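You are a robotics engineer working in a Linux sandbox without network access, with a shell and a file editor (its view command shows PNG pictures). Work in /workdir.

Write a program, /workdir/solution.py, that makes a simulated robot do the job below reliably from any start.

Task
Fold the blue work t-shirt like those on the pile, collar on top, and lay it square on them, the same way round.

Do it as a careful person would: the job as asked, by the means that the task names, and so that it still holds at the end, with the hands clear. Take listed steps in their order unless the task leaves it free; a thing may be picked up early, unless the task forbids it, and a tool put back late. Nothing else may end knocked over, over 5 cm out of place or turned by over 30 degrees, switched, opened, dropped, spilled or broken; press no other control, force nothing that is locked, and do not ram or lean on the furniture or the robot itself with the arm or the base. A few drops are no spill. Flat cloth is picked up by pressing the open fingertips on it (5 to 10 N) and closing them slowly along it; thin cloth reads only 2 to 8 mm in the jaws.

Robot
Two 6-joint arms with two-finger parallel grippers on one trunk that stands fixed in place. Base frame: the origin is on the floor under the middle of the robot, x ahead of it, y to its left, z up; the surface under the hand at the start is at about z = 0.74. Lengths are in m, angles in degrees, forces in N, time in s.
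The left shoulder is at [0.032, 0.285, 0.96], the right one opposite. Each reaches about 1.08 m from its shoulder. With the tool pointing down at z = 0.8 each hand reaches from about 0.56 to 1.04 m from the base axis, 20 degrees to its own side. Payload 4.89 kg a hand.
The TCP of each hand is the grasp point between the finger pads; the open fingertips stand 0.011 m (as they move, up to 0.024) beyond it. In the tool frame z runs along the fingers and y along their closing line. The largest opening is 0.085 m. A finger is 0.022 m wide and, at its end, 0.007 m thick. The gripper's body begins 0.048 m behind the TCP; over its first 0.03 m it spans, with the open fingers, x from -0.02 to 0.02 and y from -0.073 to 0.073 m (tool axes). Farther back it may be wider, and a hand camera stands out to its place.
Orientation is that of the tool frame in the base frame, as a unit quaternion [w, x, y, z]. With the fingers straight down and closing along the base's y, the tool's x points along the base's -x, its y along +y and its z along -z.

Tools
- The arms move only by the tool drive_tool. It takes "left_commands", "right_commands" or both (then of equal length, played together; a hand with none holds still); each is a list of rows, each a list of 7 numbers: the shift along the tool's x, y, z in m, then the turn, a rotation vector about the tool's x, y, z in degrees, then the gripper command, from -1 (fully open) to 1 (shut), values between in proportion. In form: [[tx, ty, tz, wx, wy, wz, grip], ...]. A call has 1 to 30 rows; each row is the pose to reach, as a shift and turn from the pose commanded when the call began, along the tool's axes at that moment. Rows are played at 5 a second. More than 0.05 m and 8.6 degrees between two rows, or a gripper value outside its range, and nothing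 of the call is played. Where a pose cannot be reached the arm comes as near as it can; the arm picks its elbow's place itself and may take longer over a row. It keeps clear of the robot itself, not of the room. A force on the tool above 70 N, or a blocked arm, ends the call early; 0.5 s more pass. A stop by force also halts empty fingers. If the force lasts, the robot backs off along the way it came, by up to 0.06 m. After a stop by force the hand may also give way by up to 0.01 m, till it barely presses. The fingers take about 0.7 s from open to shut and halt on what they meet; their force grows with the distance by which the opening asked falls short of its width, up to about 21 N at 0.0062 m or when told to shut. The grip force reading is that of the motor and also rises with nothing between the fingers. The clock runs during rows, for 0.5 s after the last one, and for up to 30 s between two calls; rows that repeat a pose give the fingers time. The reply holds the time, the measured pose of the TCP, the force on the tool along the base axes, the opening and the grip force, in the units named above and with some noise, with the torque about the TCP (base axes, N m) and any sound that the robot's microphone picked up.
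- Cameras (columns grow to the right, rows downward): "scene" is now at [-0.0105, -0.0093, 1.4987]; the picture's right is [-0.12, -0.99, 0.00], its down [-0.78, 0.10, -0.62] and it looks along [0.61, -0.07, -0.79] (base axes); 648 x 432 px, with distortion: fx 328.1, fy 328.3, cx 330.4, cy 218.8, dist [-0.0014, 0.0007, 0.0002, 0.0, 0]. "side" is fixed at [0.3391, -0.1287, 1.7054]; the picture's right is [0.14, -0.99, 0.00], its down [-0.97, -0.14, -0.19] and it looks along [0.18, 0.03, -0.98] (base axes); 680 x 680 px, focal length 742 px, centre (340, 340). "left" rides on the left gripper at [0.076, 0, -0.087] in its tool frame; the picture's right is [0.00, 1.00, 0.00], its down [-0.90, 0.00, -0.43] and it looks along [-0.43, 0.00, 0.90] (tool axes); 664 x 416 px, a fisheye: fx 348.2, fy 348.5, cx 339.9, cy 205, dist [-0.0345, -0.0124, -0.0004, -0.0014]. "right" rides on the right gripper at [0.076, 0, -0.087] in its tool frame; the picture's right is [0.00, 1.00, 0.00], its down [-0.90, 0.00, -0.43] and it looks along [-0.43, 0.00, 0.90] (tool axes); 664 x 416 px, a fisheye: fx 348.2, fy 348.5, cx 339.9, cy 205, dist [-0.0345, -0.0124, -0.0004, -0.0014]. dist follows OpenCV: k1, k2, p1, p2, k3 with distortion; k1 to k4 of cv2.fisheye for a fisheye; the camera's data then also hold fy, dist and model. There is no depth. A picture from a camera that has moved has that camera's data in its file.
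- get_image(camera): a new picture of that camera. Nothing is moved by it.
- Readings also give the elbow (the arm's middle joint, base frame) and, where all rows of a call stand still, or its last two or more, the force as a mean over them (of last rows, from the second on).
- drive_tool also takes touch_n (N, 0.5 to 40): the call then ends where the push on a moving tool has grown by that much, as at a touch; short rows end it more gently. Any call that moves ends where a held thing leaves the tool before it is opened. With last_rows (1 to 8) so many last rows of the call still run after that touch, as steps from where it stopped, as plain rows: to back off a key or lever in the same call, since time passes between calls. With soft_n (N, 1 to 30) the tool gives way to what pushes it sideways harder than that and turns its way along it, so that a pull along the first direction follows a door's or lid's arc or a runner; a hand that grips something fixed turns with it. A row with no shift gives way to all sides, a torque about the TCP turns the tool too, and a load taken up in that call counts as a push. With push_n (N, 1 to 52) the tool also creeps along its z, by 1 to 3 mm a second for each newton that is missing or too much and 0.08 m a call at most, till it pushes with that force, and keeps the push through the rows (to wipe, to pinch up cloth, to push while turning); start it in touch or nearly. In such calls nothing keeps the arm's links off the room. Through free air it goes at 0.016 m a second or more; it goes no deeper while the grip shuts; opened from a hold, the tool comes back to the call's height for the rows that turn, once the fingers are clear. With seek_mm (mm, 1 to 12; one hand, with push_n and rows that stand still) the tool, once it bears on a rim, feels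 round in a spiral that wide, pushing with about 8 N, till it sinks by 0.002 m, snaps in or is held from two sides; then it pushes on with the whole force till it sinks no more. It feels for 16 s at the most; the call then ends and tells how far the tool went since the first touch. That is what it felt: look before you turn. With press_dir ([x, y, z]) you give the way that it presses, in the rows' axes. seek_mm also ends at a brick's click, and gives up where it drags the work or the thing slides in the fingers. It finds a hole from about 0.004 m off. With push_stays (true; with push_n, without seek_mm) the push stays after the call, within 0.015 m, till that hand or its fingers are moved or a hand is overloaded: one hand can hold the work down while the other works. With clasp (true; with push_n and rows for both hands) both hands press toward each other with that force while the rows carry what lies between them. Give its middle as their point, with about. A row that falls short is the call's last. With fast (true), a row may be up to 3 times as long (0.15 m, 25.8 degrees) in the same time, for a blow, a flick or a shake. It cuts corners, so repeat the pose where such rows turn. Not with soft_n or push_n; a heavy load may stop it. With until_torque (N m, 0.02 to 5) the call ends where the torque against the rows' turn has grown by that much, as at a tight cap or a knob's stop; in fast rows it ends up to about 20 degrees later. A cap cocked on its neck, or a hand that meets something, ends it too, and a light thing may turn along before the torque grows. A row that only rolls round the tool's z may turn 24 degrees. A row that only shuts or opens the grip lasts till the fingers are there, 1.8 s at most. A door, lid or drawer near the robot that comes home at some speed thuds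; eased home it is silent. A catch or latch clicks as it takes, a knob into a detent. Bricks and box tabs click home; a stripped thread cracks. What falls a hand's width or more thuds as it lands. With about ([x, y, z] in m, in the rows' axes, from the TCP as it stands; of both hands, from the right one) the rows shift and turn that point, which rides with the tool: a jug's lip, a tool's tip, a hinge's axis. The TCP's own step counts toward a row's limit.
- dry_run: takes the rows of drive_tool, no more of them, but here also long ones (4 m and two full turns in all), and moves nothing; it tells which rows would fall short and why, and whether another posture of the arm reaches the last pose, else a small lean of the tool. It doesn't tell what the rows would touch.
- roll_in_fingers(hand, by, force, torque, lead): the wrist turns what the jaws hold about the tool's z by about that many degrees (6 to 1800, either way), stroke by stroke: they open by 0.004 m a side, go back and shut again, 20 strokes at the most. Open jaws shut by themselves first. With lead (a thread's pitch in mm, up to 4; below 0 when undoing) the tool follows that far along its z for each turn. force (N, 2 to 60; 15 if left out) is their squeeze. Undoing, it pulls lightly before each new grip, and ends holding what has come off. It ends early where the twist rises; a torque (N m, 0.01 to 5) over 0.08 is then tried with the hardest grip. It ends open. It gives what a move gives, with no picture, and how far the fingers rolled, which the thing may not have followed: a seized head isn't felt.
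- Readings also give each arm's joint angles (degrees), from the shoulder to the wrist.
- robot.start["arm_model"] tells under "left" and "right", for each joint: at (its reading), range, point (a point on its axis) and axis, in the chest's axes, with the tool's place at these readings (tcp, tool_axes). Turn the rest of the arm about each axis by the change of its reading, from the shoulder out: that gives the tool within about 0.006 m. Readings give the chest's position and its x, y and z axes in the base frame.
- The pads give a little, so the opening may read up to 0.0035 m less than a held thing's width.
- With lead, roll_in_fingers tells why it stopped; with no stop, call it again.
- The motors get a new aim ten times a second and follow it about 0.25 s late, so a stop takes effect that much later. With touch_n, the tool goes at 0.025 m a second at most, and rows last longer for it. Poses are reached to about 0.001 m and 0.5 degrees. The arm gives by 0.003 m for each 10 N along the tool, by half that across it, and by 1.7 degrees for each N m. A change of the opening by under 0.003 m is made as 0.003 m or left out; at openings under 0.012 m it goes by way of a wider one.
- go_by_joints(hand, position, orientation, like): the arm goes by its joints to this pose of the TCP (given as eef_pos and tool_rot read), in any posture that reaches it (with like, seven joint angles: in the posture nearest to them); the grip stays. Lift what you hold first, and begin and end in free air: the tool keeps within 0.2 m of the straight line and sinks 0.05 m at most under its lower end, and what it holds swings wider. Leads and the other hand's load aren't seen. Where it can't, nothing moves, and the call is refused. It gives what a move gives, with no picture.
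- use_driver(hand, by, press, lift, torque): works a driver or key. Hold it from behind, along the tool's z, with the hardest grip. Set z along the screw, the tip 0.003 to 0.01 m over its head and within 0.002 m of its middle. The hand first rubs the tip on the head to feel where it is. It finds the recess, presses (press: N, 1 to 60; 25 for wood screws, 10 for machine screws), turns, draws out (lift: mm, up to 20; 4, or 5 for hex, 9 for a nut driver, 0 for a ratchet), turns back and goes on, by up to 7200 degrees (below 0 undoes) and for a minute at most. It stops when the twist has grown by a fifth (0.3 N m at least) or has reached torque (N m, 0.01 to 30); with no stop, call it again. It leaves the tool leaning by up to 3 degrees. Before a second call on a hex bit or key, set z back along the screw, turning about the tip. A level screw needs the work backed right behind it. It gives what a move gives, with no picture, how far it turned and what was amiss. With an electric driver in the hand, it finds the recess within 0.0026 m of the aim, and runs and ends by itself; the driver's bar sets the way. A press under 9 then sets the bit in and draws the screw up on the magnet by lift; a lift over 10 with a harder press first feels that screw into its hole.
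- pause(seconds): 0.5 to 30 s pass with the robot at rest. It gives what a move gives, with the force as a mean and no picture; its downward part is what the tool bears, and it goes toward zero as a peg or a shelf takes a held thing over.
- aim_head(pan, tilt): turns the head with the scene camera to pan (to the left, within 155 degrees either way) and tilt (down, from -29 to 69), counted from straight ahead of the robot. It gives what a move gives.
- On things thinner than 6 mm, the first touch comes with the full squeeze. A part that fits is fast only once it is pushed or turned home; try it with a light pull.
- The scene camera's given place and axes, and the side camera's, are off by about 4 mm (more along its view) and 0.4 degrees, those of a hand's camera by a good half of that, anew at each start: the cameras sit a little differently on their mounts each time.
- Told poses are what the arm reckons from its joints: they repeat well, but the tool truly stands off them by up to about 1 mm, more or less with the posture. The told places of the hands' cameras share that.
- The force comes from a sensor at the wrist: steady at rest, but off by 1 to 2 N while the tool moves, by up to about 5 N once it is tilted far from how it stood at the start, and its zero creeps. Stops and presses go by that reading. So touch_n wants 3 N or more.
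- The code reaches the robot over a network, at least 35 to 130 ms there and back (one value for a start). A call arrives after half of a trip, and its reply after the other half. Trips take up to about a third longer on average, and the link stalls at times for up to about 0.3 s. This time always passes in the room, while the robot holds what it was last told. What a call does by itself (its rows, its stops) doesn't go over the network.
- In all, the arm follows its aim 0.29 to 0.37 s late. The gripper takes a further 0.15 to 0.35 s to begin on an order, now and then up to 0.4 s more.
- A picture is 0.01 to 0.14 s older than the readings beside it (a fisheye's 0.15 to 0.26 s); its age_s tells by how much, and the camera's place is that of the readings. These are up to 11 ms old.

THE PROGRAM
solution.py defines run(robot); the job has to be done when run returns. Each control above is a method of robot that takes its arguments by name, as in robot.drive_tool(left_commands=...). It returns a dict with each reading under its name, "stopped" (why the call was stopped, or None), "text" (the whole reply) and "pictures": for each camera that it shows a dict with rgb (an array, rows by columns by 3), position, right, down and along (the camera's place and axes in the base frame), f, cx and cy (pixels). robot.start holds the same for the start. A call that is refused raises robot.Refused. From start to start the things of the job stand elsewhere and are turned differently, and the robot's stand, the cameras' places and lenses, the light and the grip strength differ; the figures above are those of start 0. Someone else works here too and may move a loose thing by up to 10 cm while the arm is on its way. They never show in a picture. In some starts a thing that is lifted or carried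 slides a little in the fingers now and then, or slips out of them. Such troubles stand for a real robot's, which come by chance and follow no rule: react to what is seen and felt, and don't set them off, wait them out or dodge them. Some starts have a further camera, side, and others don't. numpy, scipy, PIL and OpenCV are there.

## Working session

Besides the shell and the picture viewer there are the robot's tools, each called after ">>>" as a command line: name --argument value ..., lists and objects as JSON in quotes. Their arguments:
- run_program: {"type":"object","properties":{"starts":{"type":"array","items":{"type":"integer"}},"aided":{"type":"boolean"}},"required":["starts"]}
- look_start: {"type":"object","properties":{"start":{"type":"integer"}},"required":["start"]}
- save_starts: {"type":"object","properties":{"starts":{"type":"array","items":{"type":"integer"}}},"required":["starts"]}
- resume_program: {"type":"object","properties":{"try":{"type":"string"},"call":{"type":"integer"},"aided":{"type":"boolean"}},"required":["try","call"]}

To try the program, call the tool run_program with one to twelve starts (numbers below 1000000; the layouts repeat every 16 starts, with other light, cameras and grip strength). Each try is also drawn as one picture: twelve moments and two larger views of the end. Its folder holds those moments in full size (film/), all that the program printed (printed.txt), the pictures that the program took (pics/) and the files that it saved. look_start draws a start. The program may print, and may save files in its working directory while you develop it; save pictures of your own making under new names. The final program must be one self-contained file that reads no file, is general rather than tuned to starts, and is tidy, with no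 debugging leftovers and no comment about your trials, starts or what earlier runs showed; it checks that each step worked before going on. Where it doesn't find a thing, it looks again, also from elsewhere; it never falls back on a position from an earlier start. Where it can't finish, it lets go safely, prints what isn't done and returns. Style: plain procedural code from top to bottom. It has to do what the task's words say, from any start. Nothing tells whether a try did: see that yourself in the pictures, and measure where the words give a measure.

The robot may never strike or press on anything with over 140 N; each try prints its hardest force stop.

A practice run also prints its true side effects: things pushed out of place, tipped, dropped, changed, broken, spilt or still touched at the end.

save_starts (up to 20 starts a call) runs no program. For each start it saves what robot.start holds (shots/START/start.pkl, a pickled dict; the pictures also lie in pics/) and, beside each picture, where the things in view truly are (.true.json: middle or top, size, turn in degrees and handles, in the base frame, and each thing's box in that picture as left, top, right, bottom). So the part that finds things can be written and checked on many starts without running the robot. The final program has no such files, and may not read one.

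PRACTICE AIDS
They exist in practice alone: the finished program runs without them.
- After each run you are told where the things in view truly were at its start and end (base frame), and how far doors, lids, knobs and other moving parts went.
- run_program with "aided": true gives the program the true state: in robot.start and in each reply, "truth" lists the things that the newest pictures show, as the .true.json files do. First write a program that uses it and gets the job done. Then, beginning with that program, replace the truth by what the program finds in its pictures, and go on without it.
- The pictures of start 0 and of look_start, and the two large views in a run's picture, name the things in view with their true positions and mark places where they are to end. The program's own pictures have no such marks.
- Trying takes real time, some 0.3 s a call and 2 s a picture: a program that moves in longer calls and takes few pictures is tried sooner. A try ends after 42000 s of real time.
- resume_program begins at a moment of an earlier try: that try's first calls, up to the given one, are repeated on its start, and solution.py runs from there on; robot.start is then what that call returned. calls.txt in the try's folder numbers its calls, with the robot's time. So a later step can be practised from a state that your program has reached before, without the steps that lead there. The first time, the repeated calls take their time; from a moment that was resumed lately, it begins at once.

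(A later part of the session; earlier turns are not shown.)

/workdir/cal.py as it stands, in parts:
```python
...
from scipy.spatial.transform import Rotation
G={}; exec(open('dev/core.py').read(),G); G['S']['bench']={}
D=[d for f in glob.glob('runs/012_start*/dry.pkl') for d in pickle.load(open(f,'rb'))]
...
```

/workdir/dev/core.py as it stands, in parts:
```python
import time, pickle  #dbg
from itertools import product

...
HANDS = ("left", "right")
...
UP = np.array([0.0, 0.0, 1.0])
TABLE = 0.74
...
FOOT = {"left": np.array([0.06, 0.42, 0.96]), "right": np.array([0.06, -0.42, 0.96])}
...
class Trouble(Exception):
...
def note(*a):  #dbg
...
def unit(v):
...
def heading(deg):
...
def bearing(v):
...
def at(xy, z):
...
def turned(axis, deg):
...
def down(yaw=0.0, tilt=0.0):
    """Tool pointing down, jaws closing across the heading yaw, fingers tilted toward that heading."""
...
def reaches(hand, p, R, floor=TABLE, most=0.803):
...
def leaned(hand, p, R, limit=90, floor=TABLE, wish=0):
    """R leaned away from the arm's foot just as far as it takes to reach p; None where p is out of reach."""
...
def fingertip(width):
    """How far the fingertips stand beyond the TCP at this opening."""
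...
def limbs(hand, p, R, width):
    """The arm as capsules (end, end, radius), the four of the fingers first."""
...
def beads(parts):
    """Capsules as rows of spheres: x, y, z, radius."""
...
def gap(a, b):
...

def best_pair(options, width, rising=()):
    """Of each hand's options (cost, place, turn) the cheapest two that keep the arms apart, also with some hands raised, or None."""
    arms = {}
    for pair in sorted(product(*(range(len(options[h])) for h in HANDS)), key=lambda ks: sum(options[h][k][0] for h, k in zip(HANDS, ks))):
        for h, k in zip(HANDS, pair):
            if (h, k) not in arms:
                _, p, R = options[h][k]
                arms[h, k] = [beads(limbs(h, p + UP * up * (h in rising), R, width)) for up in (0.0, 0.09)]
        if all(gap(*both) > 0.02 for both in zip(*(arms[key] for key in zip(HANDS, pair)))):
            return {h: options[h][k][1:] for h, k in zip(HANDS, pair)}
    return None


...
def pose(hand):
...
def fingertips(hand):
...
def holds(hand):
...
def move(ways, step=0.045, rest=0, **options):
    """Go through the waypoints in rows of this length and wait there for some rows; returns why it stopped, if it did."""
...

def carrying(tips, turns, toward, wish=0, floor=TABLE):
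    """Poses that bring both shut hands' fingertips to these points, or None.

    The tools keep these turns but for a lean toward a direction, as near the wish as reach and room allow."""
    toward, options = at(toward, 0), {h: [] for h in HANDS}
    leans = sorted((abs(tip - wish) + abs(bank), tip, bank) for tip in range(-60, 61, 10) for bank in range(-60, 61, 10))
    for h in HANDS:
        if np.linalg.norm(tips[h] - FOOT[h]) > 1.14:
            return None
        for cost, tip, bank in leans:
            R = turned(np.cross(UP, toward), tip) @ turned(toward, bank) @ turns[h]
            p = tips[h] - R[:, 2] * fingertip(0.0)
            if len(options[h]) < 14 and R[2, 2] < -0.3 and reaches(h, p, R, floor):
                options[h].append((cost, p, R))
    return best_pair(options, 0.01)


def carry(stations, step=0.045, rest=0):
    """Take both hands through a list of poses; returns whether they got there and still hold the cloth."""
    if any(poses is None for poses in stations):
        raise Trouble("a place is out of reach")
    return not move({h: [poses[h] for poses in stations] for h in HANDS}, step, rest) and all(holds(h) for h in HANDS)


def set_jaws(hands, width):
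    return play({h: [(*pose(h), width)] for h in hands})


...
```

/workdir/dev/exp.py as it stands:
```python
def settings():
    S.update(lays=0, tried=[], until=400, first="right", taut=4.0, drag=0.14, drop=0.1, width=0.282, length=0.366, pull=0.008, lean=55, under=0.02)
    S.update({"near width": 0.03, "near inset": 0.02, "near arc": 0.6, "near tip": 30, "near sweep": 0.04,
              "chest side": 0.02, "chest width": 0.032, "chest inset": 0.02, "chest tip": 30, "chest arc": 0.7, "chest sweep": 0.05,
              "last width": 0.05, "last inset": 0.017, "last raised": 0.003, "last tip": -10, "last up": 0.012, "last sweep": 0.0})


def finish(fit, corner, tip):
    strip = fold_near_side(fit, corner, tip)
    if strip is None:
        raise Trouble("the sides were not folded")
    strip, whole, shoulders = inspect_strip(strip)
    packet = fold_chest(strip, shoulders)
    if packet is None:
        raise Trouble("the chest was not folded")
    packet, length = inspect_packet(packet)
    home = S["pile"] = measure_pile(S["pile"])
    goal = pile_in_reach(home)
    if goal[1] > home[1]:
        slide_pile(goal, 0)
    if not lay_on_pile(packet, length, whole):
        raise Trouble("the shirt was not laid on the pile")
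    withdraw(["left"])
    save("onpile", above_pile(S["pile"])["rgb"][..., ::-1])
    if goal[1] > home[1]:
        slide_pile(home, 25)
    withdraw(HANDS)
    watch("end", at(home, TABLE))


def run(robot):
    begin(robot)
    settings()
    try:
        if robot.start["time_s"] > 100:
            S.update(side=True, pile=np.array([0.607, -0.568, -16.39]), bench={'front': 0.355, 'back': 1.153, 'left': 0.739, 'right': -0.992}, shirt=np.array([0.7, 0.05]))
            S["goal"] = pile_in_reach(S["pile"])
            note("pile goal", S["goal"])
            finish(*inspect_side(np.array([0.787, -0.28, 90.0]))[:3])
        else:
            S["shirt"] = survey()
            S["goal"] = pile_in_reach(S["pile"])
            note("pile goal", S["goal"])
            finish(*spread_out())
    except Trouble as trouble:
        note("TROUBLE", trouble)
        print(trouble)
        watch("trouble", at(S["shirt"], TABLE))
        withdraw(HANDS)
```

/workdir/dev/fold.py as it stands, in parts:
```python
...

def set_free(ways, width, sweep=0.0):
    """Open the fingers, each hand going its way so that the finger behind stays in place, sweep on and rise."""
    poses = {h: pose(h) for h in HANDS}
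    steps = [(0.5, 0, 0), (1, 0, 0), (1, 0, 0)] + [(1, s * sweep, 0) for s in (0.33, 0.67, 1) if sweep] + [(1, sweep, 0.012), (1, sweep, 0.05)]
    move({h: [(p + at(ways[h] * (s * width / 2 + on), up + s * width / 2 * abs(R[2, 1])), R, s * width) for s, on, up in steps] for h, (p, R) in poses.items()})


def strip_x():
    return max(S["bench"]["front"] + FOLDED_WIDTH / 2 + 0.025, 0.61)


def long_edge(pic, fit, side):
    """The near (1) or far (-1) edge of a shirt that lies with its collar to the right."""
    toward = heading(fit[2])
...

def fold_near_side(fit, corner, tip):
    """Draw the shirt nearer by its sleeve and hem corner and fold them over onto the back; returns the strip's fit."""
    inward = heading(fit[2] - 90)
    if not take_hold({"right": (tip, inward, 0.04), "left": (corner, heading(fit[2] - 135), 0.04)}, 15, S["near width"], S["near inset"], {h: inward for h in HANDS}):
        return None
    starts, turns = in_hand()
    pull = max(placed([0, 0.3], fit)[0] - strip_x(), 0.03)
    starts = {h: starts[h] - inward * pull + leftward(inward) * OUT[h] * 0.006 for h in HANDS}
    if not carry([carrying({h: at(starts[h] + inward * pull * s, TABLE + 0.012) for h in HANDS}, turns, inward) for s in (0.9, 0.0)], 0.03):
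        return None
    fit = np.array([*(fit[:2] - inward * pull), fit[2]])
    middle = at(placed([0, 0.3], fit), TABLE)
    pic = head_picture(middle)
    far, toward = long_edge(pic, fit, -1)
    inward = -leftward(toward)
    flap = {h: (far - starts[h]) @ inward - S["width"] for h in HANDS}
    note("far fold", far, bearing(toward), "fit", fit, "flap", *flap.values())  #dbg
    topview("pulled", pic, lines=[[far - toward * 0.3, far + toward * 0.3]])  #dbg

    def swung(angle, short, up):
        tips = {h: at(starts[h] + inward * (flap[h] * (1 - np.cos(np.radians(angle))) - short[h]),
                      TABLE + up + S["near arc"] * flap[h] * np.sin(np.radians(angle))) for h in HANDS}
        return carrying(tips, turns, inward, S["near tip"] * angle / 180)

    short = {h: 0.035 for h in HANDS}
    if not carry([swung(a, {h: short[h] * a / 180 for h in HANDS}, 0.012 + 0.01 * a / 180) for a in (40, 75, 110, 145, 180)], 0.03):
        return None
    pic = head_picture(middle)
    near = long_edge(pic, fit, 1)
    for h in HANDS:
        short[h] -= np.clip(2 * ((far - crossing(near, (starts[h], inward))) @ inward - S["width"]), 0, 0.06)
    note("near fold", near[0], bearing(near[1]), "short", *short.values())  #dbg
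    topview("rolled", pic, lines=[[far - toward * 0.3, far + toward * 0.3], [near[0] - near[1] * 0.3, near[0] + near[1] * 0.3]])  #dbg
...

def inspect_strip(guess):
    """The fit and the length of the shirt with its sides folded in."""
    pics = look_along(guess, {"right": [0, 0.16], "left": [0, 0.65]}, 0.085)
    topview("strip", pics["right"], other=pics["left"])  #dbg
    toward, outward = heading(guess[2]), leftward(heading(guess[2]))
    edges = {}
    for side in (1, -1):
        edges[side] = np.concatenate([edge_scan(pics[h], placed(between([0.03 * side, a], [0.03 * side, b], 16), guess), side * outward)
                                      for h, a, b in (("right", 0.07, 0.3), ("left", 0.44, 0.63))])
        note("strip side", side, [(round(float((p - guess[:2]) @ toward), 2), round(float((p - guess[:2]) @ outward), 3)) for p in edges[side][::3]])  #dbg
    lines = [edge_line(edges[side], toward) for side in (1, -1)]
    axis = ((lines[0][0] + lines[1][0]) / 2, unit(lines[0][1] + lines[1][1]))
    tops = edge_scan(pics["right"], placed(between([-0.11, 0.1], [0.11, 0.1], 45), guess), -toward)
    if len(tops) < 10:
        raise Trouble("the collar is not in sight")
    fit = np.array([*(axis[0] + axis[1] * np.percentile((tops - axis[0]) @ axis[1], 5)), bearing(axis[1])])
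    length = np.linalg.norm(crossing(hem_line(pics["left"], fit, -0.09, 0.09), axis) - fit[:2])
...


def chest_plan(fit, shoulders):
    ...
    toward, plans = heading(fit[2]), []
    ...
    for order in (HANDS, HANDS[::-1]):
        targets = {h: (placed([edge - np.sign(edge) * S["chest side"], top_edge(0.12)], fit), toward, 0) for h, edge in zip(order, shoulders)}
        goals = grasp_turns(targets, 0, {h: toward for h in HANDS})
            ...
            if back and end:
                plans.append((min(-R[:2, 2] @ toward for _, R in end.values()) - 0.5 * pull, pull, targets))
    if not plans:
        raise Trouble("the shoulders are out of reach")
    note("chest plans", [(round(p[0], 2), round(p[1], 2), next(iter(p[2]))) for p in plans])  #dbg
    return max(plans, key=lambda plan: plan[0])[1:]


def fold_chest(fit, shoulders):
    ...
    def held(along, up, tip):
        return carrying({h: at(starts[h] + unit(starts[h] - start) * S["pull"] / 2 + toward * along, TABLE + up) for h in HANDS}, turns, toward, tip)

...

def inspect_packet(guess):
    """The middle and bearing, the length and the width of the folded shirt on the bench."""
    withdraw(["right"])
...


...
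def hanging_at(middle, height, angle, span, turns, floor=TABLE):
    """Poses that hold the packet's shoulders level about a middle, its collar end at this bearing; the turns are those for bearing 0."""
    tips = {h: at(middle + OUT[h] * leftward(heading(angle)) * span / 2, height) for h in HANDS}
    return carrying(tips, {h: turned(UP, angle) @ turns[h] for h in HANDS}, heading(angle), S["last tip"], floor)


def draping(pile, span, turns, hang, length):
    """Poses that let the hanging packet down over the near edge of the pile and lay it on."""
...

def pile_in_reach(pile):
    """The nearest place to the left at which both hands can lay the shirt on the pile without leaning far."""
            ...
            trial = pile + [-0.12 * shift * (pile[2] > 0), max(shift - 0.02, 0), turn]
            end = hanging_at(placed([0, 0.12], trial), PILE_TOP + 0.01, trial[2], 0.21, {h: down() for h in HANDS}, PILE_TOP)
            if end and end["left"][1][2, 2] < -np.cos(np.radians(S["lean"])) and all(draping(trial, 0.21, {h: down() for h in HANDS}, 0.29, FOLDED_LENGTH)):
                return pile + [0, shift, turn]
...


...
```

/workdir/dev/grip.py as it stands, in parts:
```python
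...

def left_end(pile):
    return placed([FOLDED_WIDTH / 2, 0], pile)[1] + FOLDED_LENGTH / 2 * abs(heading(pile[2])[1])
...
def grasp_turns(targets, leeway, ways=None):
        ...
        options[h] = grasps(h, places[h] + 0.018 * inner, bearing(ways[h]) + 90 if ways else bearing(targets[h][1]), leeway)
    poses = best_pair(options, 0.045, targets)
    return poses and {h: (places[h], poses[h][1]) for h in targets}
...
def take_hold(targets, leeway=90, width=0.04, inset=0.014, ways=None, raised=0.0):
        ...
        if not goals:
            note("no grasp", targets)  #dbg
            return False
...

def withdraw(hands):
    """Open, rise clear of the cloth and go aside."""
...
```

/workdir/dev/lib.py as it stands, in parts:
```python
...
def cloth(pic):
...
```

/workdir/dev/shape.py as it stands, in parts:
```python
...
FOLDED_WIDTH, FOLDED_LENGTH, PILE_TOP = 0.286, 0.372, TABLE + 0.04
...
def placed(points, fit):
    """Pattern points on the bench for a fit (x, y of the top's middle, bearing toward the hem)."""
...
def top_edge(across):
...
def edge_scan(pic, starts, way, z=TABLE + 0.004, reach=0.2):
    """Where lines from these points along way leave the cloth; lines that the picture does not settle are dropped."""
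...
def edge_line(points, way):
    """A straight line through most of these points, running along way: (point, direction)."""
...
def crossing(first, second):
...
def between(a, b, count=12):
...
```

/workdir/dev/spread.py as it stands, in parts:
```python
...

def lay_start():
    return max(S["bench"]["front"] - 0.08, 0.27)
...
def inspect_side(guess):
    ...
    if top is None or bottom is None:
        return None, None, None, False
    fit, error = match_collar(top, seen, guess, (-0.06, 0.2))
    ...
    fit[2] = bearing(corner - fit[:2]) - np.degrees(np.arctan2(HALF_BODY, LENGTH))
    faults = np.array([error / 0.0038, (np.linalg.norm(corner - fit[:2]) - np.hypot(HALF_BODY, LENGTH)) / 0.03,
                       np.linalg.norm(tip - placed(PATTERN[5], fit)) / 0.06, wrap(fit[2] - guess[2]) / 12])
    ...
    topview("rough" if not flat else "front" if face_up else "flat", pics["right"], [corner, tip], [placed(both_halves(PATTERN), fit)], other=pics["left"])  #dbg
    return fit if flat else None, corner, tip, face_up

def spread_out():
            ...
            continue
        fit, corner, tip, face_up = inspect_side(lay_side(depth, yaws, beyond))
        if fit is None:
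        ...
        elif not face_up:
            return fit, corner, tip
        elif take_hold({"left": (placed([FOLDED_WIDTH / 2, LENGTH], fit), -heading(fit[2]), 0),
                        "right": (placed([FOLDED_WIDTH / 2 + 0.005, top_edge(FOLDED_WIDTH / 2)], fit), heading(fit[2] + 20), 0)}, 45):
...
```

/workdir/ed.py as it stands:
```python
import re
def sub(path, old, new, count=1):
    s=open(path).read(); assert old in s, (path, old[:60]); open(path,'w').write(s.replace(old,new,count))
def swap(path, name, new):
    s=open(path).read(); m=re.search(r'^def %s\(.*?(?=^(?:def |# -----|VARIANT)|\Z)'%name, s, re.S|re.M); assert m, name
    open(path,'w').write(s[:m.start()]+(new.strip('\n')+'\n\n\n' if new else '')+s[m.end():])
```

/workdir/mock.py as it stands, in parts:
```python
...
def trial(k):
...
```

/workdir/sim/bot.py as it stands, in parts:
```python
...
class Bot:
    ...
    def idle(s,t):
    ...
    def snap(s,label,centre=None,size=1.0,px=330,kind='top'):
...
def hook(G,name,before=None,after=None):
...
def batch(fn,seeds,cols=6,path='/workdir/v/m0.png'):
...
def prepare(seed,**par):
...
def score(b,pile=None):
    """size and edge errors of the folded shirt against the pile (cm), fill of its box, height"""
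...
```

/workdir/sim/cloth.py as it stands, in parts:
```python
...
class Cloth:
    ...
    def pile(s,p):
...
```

```bash
cd /workdir/sim && cat > r5.py <<'EOF'
from bot import *
import traceback
def one(seed):
    G,b,S=prepare(seed); t0=time.time()
    def spread():
        G['withdraw'](G['HANDS']); top=max(G['left_end'](S['pile'])+0.06,min(-0.28,S['bench']['left']-0.76))
        c=b.c; a,d=c.U[:,0].copy(),c.U[:,1]; z=np.full(len(a),T+0.0013); h=0.14
        m=a>h; z[m]+=0.003; a[m]=2*h-a[m]
        x=max(G['lay_start']()+0.14,S['bench']['front']+0.03)+0.372; c.X[:,0]=x+a; c.X[:,1]=top+d; c.X[:,2]=z; c.V[:]=0; c.still=0; b.idle(1); S['shirt']=np.array([x,top+0.3])
        r=G['inspect_side'](np.array([x,top,90.]))
        return np.array([x,top,90.]),r[1],r[2]
    G['spread_out']=spread
    if len(sys.argv)>1 and '=' in sys.argv[1]: hook(G,'pile_in_reach',before=lambda *a:S.update(eval(sys.argv[1].replace('=',':'))))
    for n in ('inspect_strip','inspect_packet',): hook(G,n,after=lambda r,*a,n=n:b.snap(n,size=0.75,px=240))
    try: G['run'](b)
    except Exception: b.warn.insert(0,traceback.format_exc()[-400:])
    tr=[l[:200] for l in open('log.txt') if l.startswith(('TROUBLE','pile goal','chest [','no grasp'))]
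    b.snap('end',b.pile[:2],0.75,240); b.film+=b.film[-1:]*3; return b.film[:4],f'{seed} t={b.t:.0f} real={time.time()-t0:.0f} {score(b)} home {(b.pile-b.home).round(3)} {b.warn[:2]} {tr}'
batch(one,[int(a) for a in sys.argv[1:] if '=' not in a],-8)
EOF
sed -n 150,200p bot.py; export OMP_NUM_THREADS=1 OPENBLAS_NUM_THREADS=1; time python3 r5.py 9 3 1 14
```

```text
        if cols>0 and film: film=film+[(film[0][0]*0,'')]*(cols-len(film))
        ims+=[f[0] for f in film]; lab+=[f[1] for f in film]
    if ims: sheet(ims,abs(cols),path,lab)
    return out
def prepare(seed,**par):
    os.makedirs(f'/tmp/s{seed}',exist_ok=True); os.chdir(f'/tmp/s{seed}'); os.system('rm -f *')
    G=load(); b=Bot(G,seed,**par); S=G['S']; G['watch']=lambda *a,**k:None
    def survey(): S['pile']=b.pile.copy(); S['bench']=dict(b.bench); return b.c.X.mean(0)[:2].astype(float)
    G['survey']=survey
    return G,b,S
def score(b,pile=None):
    """size and edge errors of the folded shirt against the pile (cm), fill of its box, height"""
    c=b.c; pile=b.pile if pile is None else pile; a=np.radians(pile[2]); d=c.X[:,:2]-pile[:2]; u,v=d@[np.cos(a),np.sin(a)],d@[-np.sin(a),np.cos(a)]
    im=c.view(pile[:2],0.6,300,bg=(0,0,0)); o=c.e['OUT'][:90000].reshape(300,300,4); m=o[...,3]!=0; box=cv2.minAreaRect(np.argwhere(m).astype('f4'))
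    n=c.point((0,0.025))[:2]-pile[:2]
    return f"far {100*(u.max()-.186):+.1f} near {100*(-u.min()-.186):+.1f} left {100*(v.max()-.143):+.1f} right {100*(-v.min()-.143):+.1f} neck {100*(n@[-np.sin(a),np.cos(a)]):+.1f} fill {m.sum()/np.prod(box[1]):.2f} front {(o[...,3]<0).sum()/m.sum():.2f} top {100*(c.X[:,2].max()-0.779):.1f}"
the chest was not folded
the shirt was not laid on the pile
9 t=35 real=11 far -11.7 near +17.1 left +82.6 right -40.7 neck +30.6 fill 0.35 front 0.01 top -0.3 home [0. 0. 0.] [] ['pile goal [0.607, -0.464, -2.0]\n', 'TROUBLE the chest was not folded\n']
3 t=69 real=31 far -5.2 near -2.5 left +63.8 right -54.1 neck +75.3 fill nan front nan top 0.1 home [0.    0.039 4.791] ['reach right [ 0.76  -0.024  0.784] 0.819 -105 run>finish>fold_near_side>set_free>move>play', 'reach right [ 0.774 -0.024  0.784] 0.831 -105 run>finish>fold_near_side>set_free>move>play'] ['pile goal [0.775, -0.35, 2.8]\n', 'chest [0.741, -0.128] 0.317 pull 0.18\n', "no grasp {'left': (array([0.58715471, 0.33228474]), array([ 9.99999858e-01, -5.32130040e-04]), 0), 'right': (array([0.87315467, 0.33213255]), array([-9.99999858e-01,  5.32130040e-04]), 0)}\n", 'TROUBLE the shirt was not laid on the pile\n']
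1 t=94 real=46 far -1.6 near -0.3 left +0.7 right +0.0 neck +2.6 fill 0.91 front 1.00 top 3.9 home [0. 0. 0.] ['reach right [0.689 0.168 0.783] 0.823 60 run>finish>fold_near_side>set_free>move>play', 'reach right [0.702 0.168 0.783] 0.833 60 run>finish>fold_near_side>set_free>move>play'] ['pile goal [0.465, -0.241, 19.0]\n', 'chest [0.636, 0.067] 0.319 pull 0.38\n']
14 t=118 real=44 far -1.1 near -1.5 left +0.3 right +0.2 neck +0.2 fill 0.94 front 1.00 top 4.2 home [ 0.    -0.001 -0.111] ['clearance -0.009 [0.72 0.22 0.79] [0.48 0.22 0.79] run>finish>fold_chest>carry>move>play', 'clearance -0.033 [0.72 0.22 0.79] [0.48 0.22 0.79] run>finish>fold_chest>carry>move>play'] ['pile goal [0.727, -0.481, 17.0]\n', 'chest [0.618, -0.223] 0.316 pull 0.14\n']/workdir/sim/bot.py:165: RuntimeWarning: invalid value encountered in scalar divide
  return f"far {100*(u.max()-.186):+.1f} near {100*(-u.min()-.186):+.1f} left {100*(v.max()-.143):+.1f} right {100*(-v.min()-.143):+.1f} neck {100*(n@[-np.sin(a),np.cos(a)]):+.1f} fill {m.sum()/np.prod(box[1]):.2f} front {(o[...,3]<0).sum()/m.sum():.2f} top {100*(c.X[:,2].max()-0.779):.1f}"

real	1m18.462s
user	2m11.951s
sys	0m1.167s
```

```bash
cd /workdir/sim && grep -v "truth\|  pic" /tmp/s9/log.txt | tail -12 | cut -c1-400;  grep "chest plans" /tmp/s{1,3,14}/log.txt | sed 's/np.float64//g' | cut -c1-700
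```

```text
t=22.9 n=1 real=0 | l [0.528 0.378 0.776] F[0.4, -0.1, 0.5] w=0.004 | r [ 0.668 -0.123  0.776] F[-0.2, 0.3, 0.5] w=0.004
t=25.5 n=8 real=1 | l [0.583 0.379 0.834] F[0.0, 0.0, 0.0] w=0.03 | r [ 0.723 -0.122  0.834] F[0.0, 0.0, 0.0] w=0.03
t=27.2 n=5 real=0 | l [0.621 0.37  1.01 ] F[0.0, 0.0, 0.0] w=0.085 | r [ 0.624 -0.12   1.01 ] F[0.0, 0.0, 0.0] w=0.085
strip side 1 [(0.07, 0.103), (0.12, 0.109), (0.16, 0.112), (0.21, 0.113), (0.25, 0.112), (0.5, 0.142), (0.54, 0.144), (0.58, 0.144), (0.62, 0.144)]
strip side -1 [(0.07, -0.13), (0.12, -0.131), (0.16, -0.13), (0.21, -0.131), (0.25, -0.131), (0.3, -0.132), (0.53, -0.133), (0.57, -0.132), (0.6, -0.132)]
strip [0.642, -0.278, 92.596] length 0.674 width 0.257
chest plans [(np.float64(-0.73), np.float64(0.02), 'left'), (np.float64(-0.8), np.float64(0.06), 'left'), (np.float64(-0.69), np.float64(0.1), 'left'), (np.float64(-0.57), np.float64(0.14), 'left'), (np.float64(-0.43), np.float64(0.18), 'left'), (np.float64(-0.28), np.float64(0.22), 'left'), (np.float64(-0.13), np.float64(0.26), 'left'), (np.float64(0.02), np.float64(0.3), 'left'), (np.float64(-0.
t=31.0 n=11 real=0 | l [ 0.727 -0.252  0.884] F[0.0, 0.0, 0.0] w=0.045 | r [ 0.525 -0.261  0.884] F[0.0, 0.0, 0.0] w=0.045
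target right [0.539, -0.261] [-0.045, 0.999] 0 ->
target left [0.735, -0.252] [-0.045, 0.999] 0 -> [0.735, -0.26] [-0.045, 0.999]
TROUBLE the chest was not folded
t=35.1 n=15 real=0 | l [0.42 0.62 1.05] F[0.0, 0.0, 0.0] w=0.045 | r [ 0.42 -0.4   1.05] F[0.0, 0.0, 0.0] w=0.045
/tmp/s1/log.txt:chest plans [((-0.77), (0.34), 'left'), ((-0.96), (0.38), 'left'), ((-0.88), (0.22), 'right'), ((-0.63), (0.26), 'right'), ((-0.49), (0.3), 'right'), ((-0.34), (0.34), 'right'), ((-0.19), (0.38), 'right')]
/tmp/s3/log.txt:chest plans [((-0.77), (0.22), 'left'), ((-0.73), (0.26), 'left'), ((-0.47), (0.3), 'left'), ((-0.51), (0.34), 'left'), ((-0.52), (0.06), 'right'), ((-0.31), (0.1), 'right'), ((-0.2), (0.14), 'right'), ((0.04), (0.18), 'right')]
/tmp/s14/log.txt:chest plans [((-0.78), (0.06), 'left'), ((-0.69), (0.1), 'left'), ((-0.57), (0.14), 'left'), ((-0.43), (0.18), 'left'), ((-0.28), (0.22), 'left'), ((-0.13), (0.26), 'left'), ((0.32), (0.3), 'left'), ((0.0), (0.34), 'left'), ((-0.01), (0.02), 'right'), ((0.12), (0.06), 'right'), ((0.25), (0.1), 'right'), ((0.36), (0.14), 'right'), ((0.21), (0.18), 'right'), ((0.15), (0.22), 'right')]
```

```bash
cd /workdir && cat > /tmp/e2.py <<'EOF'
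from ed import sub, swap
swap('dev/core.py','best_pair','''
def best_pair(options, width, before):
    """Of each hand's options (cost, place, turn) the cheapest two that keep the arms apart, also at the poses before them, or None."""
    arms = {}
    for pair in sorted(product(*(range(len(options[h])) for h in HANDS)), key=lambda ks: sum(options[h][k][0] for h, k in zip(HANDS, ks))):
        for h, k in zip(HANDS, pair):
            if (h, k) not in arms:
                arms[h, k] = [beads(limbs(h, *one, width)) for one in (options[h][k][1:], before(h, *options[h][k][1:]))]
        if all(gap(*both) > 0.02 for both in zip(*(arms[key] for key in zip(HANDS, pair)))):
            return {h: options[h][k][1:] for h, k in zip(HANDS, pair)}
    return None
''')
swap('dev/core.py','carrying','''
def carrying(tips, turns, toward, wish=0, floor=TABLE, last=None):
    """Poses that bring both shut hands' fingertips to these points, coming from the last ones, or None.

    The tools keep these turns but for a lean toward a direction, as near the wish as reach and room allow."""
    toward, options = at(toward, 0), {}
    for h in HANDS:
        if np.linalg.norm(tips[h] - FOOT[h]) > 1.14:
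            return None
        leans = [(abs(tip - wish) + abs(bank), turned(np.cross(UP, toward), tip) @ turned(toward, bank) @ turns[h])
                 for tip, bank in product(range(-60, 61, 10), repeat=2)]
        leans = [(cost + (0.5 * np.degrees(np.arccos(min(R[:, 2] @ last[h][1][:, 2], 1))) if last else 0), tips[h] - R[:, 2] * fingertip(0.0), R) for cost, R in leans]
        options[h] = list(islice((o for o in sorted(leans, key=lambda o: o[0]) if o[2][2, 2] < -0.3 and reaches(h, *o[1:], floor)), 20))
    return best_pair(options, 0.03, lambda h, p, R: ((p + last[h][0]) / 2, Rotation.from_matrix([R, last[h][1]]).mean().as_matrix()) if last else (p, R))
''')
swap('dev/core.py','carry','''
def carry(stations, step=0.045, rest=0):
    """Take both hands through stations, each given as for carrying; returns whether they got there and still hold the cloth."""
    route = [{h: pose(h) for h in HANDS}]
    for station in stations:
        route.append(carrying(*station, last=route[-1]) or carrying(*station))
        if route[-1] is None:
            raise Trouble("a place is out of reach")
    return not move({h: [poses[h] for poses in route[1:]] for h in HANDS}, step, rest) and all(holds(h) for h in HANDS)
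''')
sub('dev/core.py','from itertools import product','from itertools import islice, product')
sub('dev/grip.py','poses = best_pair(options, 0.045, targets)','poses = best_pair(options, 0.045, lambda h, p, R: (p + 0.09 * UP * (h in targets), R))')
f='dev/fold.py'
swap(f,'set_free','''
def set_free(ways, width, sweep=0.0):
    """Open the fingers, each hand going its way so that the finger behind stays in place, sweep on and rise."""
    steps = [(0.5, 0, 0), (1, 0, 0), (1, 0, 0)] + [(1, s * sweep, 0) for s in (0.33, 0.67, 1) if sweep] + [(1, sweep, 0.012), (1, sweep, 0.05)]
    paths = {h: [] for h in HANDS}
    for h in HANDS:
        tip, R = fingertips(h), pose(h)[1]
        for s, on, up in steps:
            place = tip + at(ways[h] * (s * width / 2 + on), up)
            R = next(turn for turn in (leaned(h, place - R[:, 2] * fingertip(width), R), R) if turn is not None)
            paths[h].append((place - R[:, 2] * fingertip(s * width) + UP * s * width / 2 * abs(R[2, 1]), R, s * width))
    move(paths)
''')
sub(f,"carry([carrying({h: at(starts[h] + inward * pull * s, TABLE + 0.012) for h in HANDS}, turns, inward) for s in (0.9, 0.0)], 0.03)","carry([({h: at(starts[h] + inward * pull * s, TABLE + 0.012) for h in HANDS}, turns, inward) for s in (0.9, 0.0)], 0.03)")
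sub(f,'return carrying(tips, turns, inward, S["near tip"] * angle / 180)','return tips, turns, inward, S["near tip"] * angle / 180')
sub(f,'return carrying({h: at(starts[h] + unit(starts[h] - start) * S["pull"] / 2 + toward * along, TABLE + up) for h in HANDS}, turns, toward, tip)','return {h: at(starts[h] + unit(starts[h] - start) * S["pull"] / 2 + toward * along, TABLE + up) for h in HANDS}, turns, toward, tip')
sub(f,'return carrying(tips, {h: turned(UP, angle) @ turns[h] for h in HANDS}, heading(angle), S["last tip"], floor)','return tips, {h: turned(UP, angle) @ turns[h] for h in HANDS}, heading(angle), S["last tip"], floor')
sub(f,'end = hanging_at(placed([0, 0.12], trial), PILE_TOP + 0.01, trial[2], 0.21, {h: down() for h in HANDS}, PILE_TOP)','end = carrying(*hanging_at(placed([0, 0.12], trial), PILE_TOP + 0.01, trial[2], 0.21, {h: down() for h in HANDS}, PILE_TOP))')
sub(f,'all(draping(trial, 0.21, {h: down() for h in HANDS}, 0.29, FOLDED_LENGTH))','all(carrying(*way) for way in draping(trial, 0.21, {h: down() for h in HANDS}, 0.29, FOLDED_LENGTH))')
sub(f,'''plans.append((min(-R[:2, 2] @ toward for _, R in end.values()) - 0.5 * pull, pull, targets))''','''plans.append((min(0.2, *(-R[:2, 2] @ toward for _, R in end.values())) - 0.5 * pull, pull, targets))''')
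sub(f,'[(round(p[0], 2), round(p[1], 2), next(iter(p[2]))) for p in plans]','[(round(float(p[0]), 2), round(float(p[1]), 2), next(iter(p[2]))) for p in plans]')
sub(f,'[edge - np.sign(edge) * S["chest side"], top_edge(0.12)]','[np.sign(edge) * (max(abs(edge), 0.125) - S["chest side"]), top_edge(0.12)]')
sub('dev/exp.py','"chest tip": 30','"chest tip": 20')
EOF
python3 /tmp/e2.py; python3 build.py core shape survey grip spread fold exp; cd sim; export OMP_NUM_THREADS=1 OPENBLAS_NUM_THREADS=1; time python3 r5.py 9 14; grep -v "truth\|  pic" /tmp/s9/log.txt | cut -c1-250 | head -60
```

```text
unused: ['clearance']
the chest was not folded
9 t=35 real=13 far -11.7 near +17.1 left +82.6 right -40.7 neck +30.6 fill 0.35 front 0.00 top -0.3 home [0. 0. 0.] [] ['pile goal [0.607, -0.464, -2.0]\n', 'TROUBLE the chest was not folded\n']
14 t=117 real=36 far -1.1 near -1.7 left +1.7 right -0.4 neck +2.1 fill 0.92 front 1.00 top 4.2 home [ 0.    -0.001 -0.111] ['clearance 0.002 [0.72 0.26 0.79] [0.48 0.25 0.8 ] run>finish>fold_chest>carry>move>play', 'clearance -0.016 [0.72 0.27 0.79] [0.48 0.26 0.8 ] run>finish>fold_chest>carry>move>play'] ['pile goal [0.727, -0.481, 17.0]\n', 'chest [0.618, -0.223] 0.316 pull 0.1\n']
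pile goal [0.607, -0.464, -2.0]
t=2.7 n=7 real=1 | l [0.42 0.62 1.05] F[0.0, 0.0, 0.0] w=0.045 | r [ 0.42 -0.4   1.05] F[0.0, 0.0, 0.0] w=0.045
t=6.2 n=9 real=0 | l [0.712 0.5   1.01 ] F[0.0, 0.0, 0.0] w=0.085 | r [ 0.712 -0.09   1.01 ] F[0.0, 0.0, 0.0] w=0.085
side [0.79, -0.281, 89.605] guess [0.792, -0.28, 90.0] faults [0.322, -0.163, 0.119, -0.033] face False
t=9.0 n=6 real=0 | l [0.558 0.391 0.882] F[0.0, 0.0, 0.0] w=0.045 | r [ 0.426 -0.122  0.882] F[0.0, 0.0, 0.0] w=0.045
target right [0.426, -0.122] [1.0, 0.0] 0.04 -> [0.424, -0.124] [0.973, 0.23]
target left [0.558, 0.391] [0.707, -0.707] 0.04 -> [0.556, 0.392] [0.704, -0.71]
t=11.1 n=5 real=0 | l [0.576 0.371 0.763] F[0.0, 0.0, 0.0] w=0.03 | r [ 0.444 -0.12   0.763] F[0.0, 0.0, 0.0] w=0.03
t=13.1 n=5 real=1 | l [0.591 0.371 0.764] F[-0.3, 0.0, 0.0] w=0.004 | r [ 0.459 -0.12   0.764] F[0.0, 0.2, 0.1] w=0.004
t=15.2 n=7 real=1 | l [0.409 0.377 0.776] F[0.1, -0.2, -0.1] w=0.004 | r [ 0.277 -0.126  0.776] F[0.4, 0.2, -0.1] w=0.004
far fold [0.764, 0.06] 90.409 fit [0.61, -0.28, 90.0] flap 0.071 0.207
t=21.4 n=20 real=2 | l [0.528 0.378 0.783] F[0.2, -0.1, 0.2] w=0.004 | r [ 0.668 -0.123  0.783] F[-0.1, 0.3, 0.5] w=0.004
near fold [0.515, 0.06] 94.289 short 0.035 0.035
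t=22.9 n=1 real=0 | l [0.528 0.378 0.776] F[0.4, -0.0, 0.5] w=0.004 | r [ 0.668 -0.123  0.776] F[-0.2, 0.2, 0.5] w=0.004
t=25.5 n=8 real=1 | l [0.583 0.379 0.833] F[0.0, 0.0, 0.0] w=0.03 | r [ 0.722 -0.122  0.833] F[0.0, 0.0, 0.0] w=0.03
t=27.2 n=5 real=1 | l [0.621 0.37  1.01 ] F[0.0, 0.0, 0.0] w=0.085 | r [ 0.624 -0.12   1.01 ] F[0.0, 0.0, 0.0] w=0.085
strip side 1 [(0.07, 0.106), (0.12, 0.111), (0.16, 0.114), (0.21, 0.113), (0.25, 0.111), (0.5, 0.138), (0.54, 0.141), (0.58, 0.144), (0.62, 0.145)]
strip side -1 [(0.07, -0.13), (0.12, -0.131), (0.16, -0.13), (0.21, -0.131), (0.25, -0.131), (0.3, -0.132), (0.53, -0.133), (0.57, -0.132), (0.6, -0.132)]
strip [0.64, -0.278, 92.353] length 0.675 width 0.257
chest plans [(-0.67, 0.02, 'left'), (-0.66, 0.06, 'left'), (-0.69, 0.1, 'left'), (-0.57, 0.14, 'left'), (-0.43, 0.18, 'left'), (-0.28, 0.22, 'left'), (-0.13, 0.26, 'left'), (0.02, 0.3, 'left'), (-0.01, 0.02, 'right'), (0.17, 0.06, 'right'), (0.15, 0.
t=31.0 n=11 real=1 | l [ 0.737 -0.252  0.884] F[0.0, 0.0, 0.0] w=0.045 | r [ 0.52  -0.261  0.884] F[0.0, 0.0, 0.0] w=0.045
target right [0.534, -0.26] [-0.041, 0.999] 0 ->
target left [0.744, -0.252] [-0.041, 0.999] 0 -> [0.744, -0.256] [-0.041, 0.999]
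TROUBLE the chest was not folded
t=35.1 n=15 real=0 | l [0.42 0.62 1.05] F[0.0, 0.0, 0.0] w=0.045 | r [ 0.42 -0.4   1.05] F[0.0, 0.0, 0.0] w=0.045
real	0m38.089s
user	0m50.218s
sys	0m0.595s
```

```bash
cd /workdir && cat > /tmp/e3.py <<'EOF'
from ed import sub, swap
f='dev/fold.py'
sub(f,'def fold_near_side(fit, corner, tip):','def fold_near_side(fit, corner, tip, far):')
sub(f,'''    pull = max(placed([0, 0.3], fit)[0] - strip_x(), 0.03)
''','''    flap = {h: (crossing(far, (starts[h], inward)) - starts[h]) @ inward - S["width"] for h in HANDS}
    pull = max(placed([0, 0.3], fit)[0] - strip_x(), 0.03)
''')
sub(f,'''    flap = {h: (far - starts[h]) @ inward - S["width"] for h in HANDS}
''','')
sub(f,'short = {h: 0.035 for h in HANDS}','short = {"left": 0.035, "right": 0.05}')
sub(f,'- 0.5 * pull, pull, targets))','- 0.5 * pull - 0.25 * (order != HANDS), pull, targets))')
f='dev/spread.py'
sub(f,'return None, None, None, False','return None, None, None, None, False')
sub(f,'''    faults = np.array([error''','''    inward = heading(fit[2] - 90)
    far = edge_line(np.concatenate([edge_scan(pics[h], placed(between([-0.05, a], [-0.05, b], 16), fit), inward) for h, a, b in (("right", 0.07, 0.3), ("left", 0.52, 0.65))]), heading(fit[2]))
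    note("far edge", far[0], bearing(far[1]), (far[0] - fit[:2]) @ inward)  #dbg
    faults = np.array([error''')
sub(f,'return fit if flat else None, corner, tip, face_up','return fit if flat else None, corner, tip, far, face_up')
sub(f,'fit, corner, tip, face_up = inspect_side','fit, corner, tip, far, face_up = inspect_side')
sub(f,'return fit, corner, tip\n','return fit, corner, tip, far\n')
f='dev/exp.py'
sub(f,'def finish(fit, corner, tip):\n    strip = fold_near_side(fit, corner, tip)','def finish(*laid):\n    strip = fold_near_side(*laid)')
sub(f,'90.0]))[:3])','90.0]))[:4])')
sub('sim/r5.py','r[1],r[2]','r[1],r[2],r[3]')
EOF
python3 /tmp/e3.py; python3 build.py core shape survey grip spread fold exp; cd sim; export OMP_NUM_THREADS=1 OPENBLAS_NUM_THREADS=1; time python3 r5.py 9 14; grep "far \|near fold\|strip\|packet\|waist" /tmp/s9/log.txt | cut -c1-250 | head -60
```

```text
unused: ['clearance']
the pile cannot be made out
9 t=111 real=42 far +2.4 near +0.7 left +2.9 right +1.4 neck +4.1 fill 0.85 front 0.96 top 9.7 home [ 0.002 -0.004 -0.296] [] ['pile goal [0.607, -0.464, -2.0]\n', 'chest [0.626, -0.227] 0.316 pull 0.3\n']
14 t=114 real=32 far +0.4 near -1.1 left +1.7 right +2.3 neck +0.8 fill 0.91 front 1.00 top 4.5 home [ 0.    -0.001 -0.111] [] ['pile goal [0.727, -0.481, 17.0]\n', 'chest [0.616, -0.222] 0.314 pull 0.34\n', 'TROUBLE the pile cannot be made out\n']
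far edge [0.927, -0.007] 89.981 0.136
far fold [0.764, 0.06] 90.409 fit [0.61, -0.28, 90.0] flap 0.055 0.187
near fold [0.491, 0.06] 92.378 short 0.031 0.05
strip side 1 [(0.07, 0.125), (0.12, 0.132), (0.16, 0.138), (0.21, 0.144), (0.25, 0.146), (0.3, 0.146), (0.53, 0.154), (0.57, 0.162), (0.6, 0.159)]
strip side -1 [(0.07, -0.129), (0.12, -0.131), (0.16, -0.13), (0.21, -0.131), (0.25, -0.131), (0.3, -0.132), (0.53, -0.133), (0.57, -0.132), (0.6, -0.132)]
strip [0.626, -0.276, 91.782] length 0.672 width 0.278
waist fold 0.028 [] more 0.04
packet [0.617, 0.037, 86.907] [0.62, -0.036, 91.782] length 0.381 width 0.307
real	0m43.522s
user	1m13.548s
sys	0m0.600s
```

>>> resume_program --try "017_start9" --call 123 --aided true

```text
start 9: the program ran to its end; ended at 284 s after 50 calls; force stops 1, the hardest at 99 N; side effects: tee pile was pushed out of place; picture: runs/018_start9/film.png
truly, at the start (base frame, m): blue work t-shirt middle [0.567, -0.054, 0.781], its own corners (two of the hem, then the upper outer ends) [[0.425, -0.042, 0.742], [0.563, -0.036, 0.741], [0.501, -0.148, 0.743], [0.482, 0.007, 0.741]], the middle of its top edge [0.706, -0.03, 0.749], 13% lying open; folded blue work t-shirt middle [0.607, -0.564, 0.769], turned -104.0 degrees; folded blue work t-shirt middle [0.622, -0.558, 0.749], turned -107.0 degrees
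truly, at the end (base frame, m): blue work t-shirt middle [0.617, -0.058, 0.752], its own corners (two of the hem, then the upper outer ends) [[0.54, 0.115, 0.759], [0.657, 0.096, 0.746], [0.661, -0.052, 0.749], [0.471, -0.091, 0.751]], the middle of its top edge [0.614, 0.111, 0.748], 28% lying open; folded blue work t-shirt middle [0.608, -0.467, 0.769], turned -92.0 degrees; folded blue work t-shirt middle [0.625, -0.472, 0.749], turned -95.0 degrees
the shirt was not laid on the pile
```

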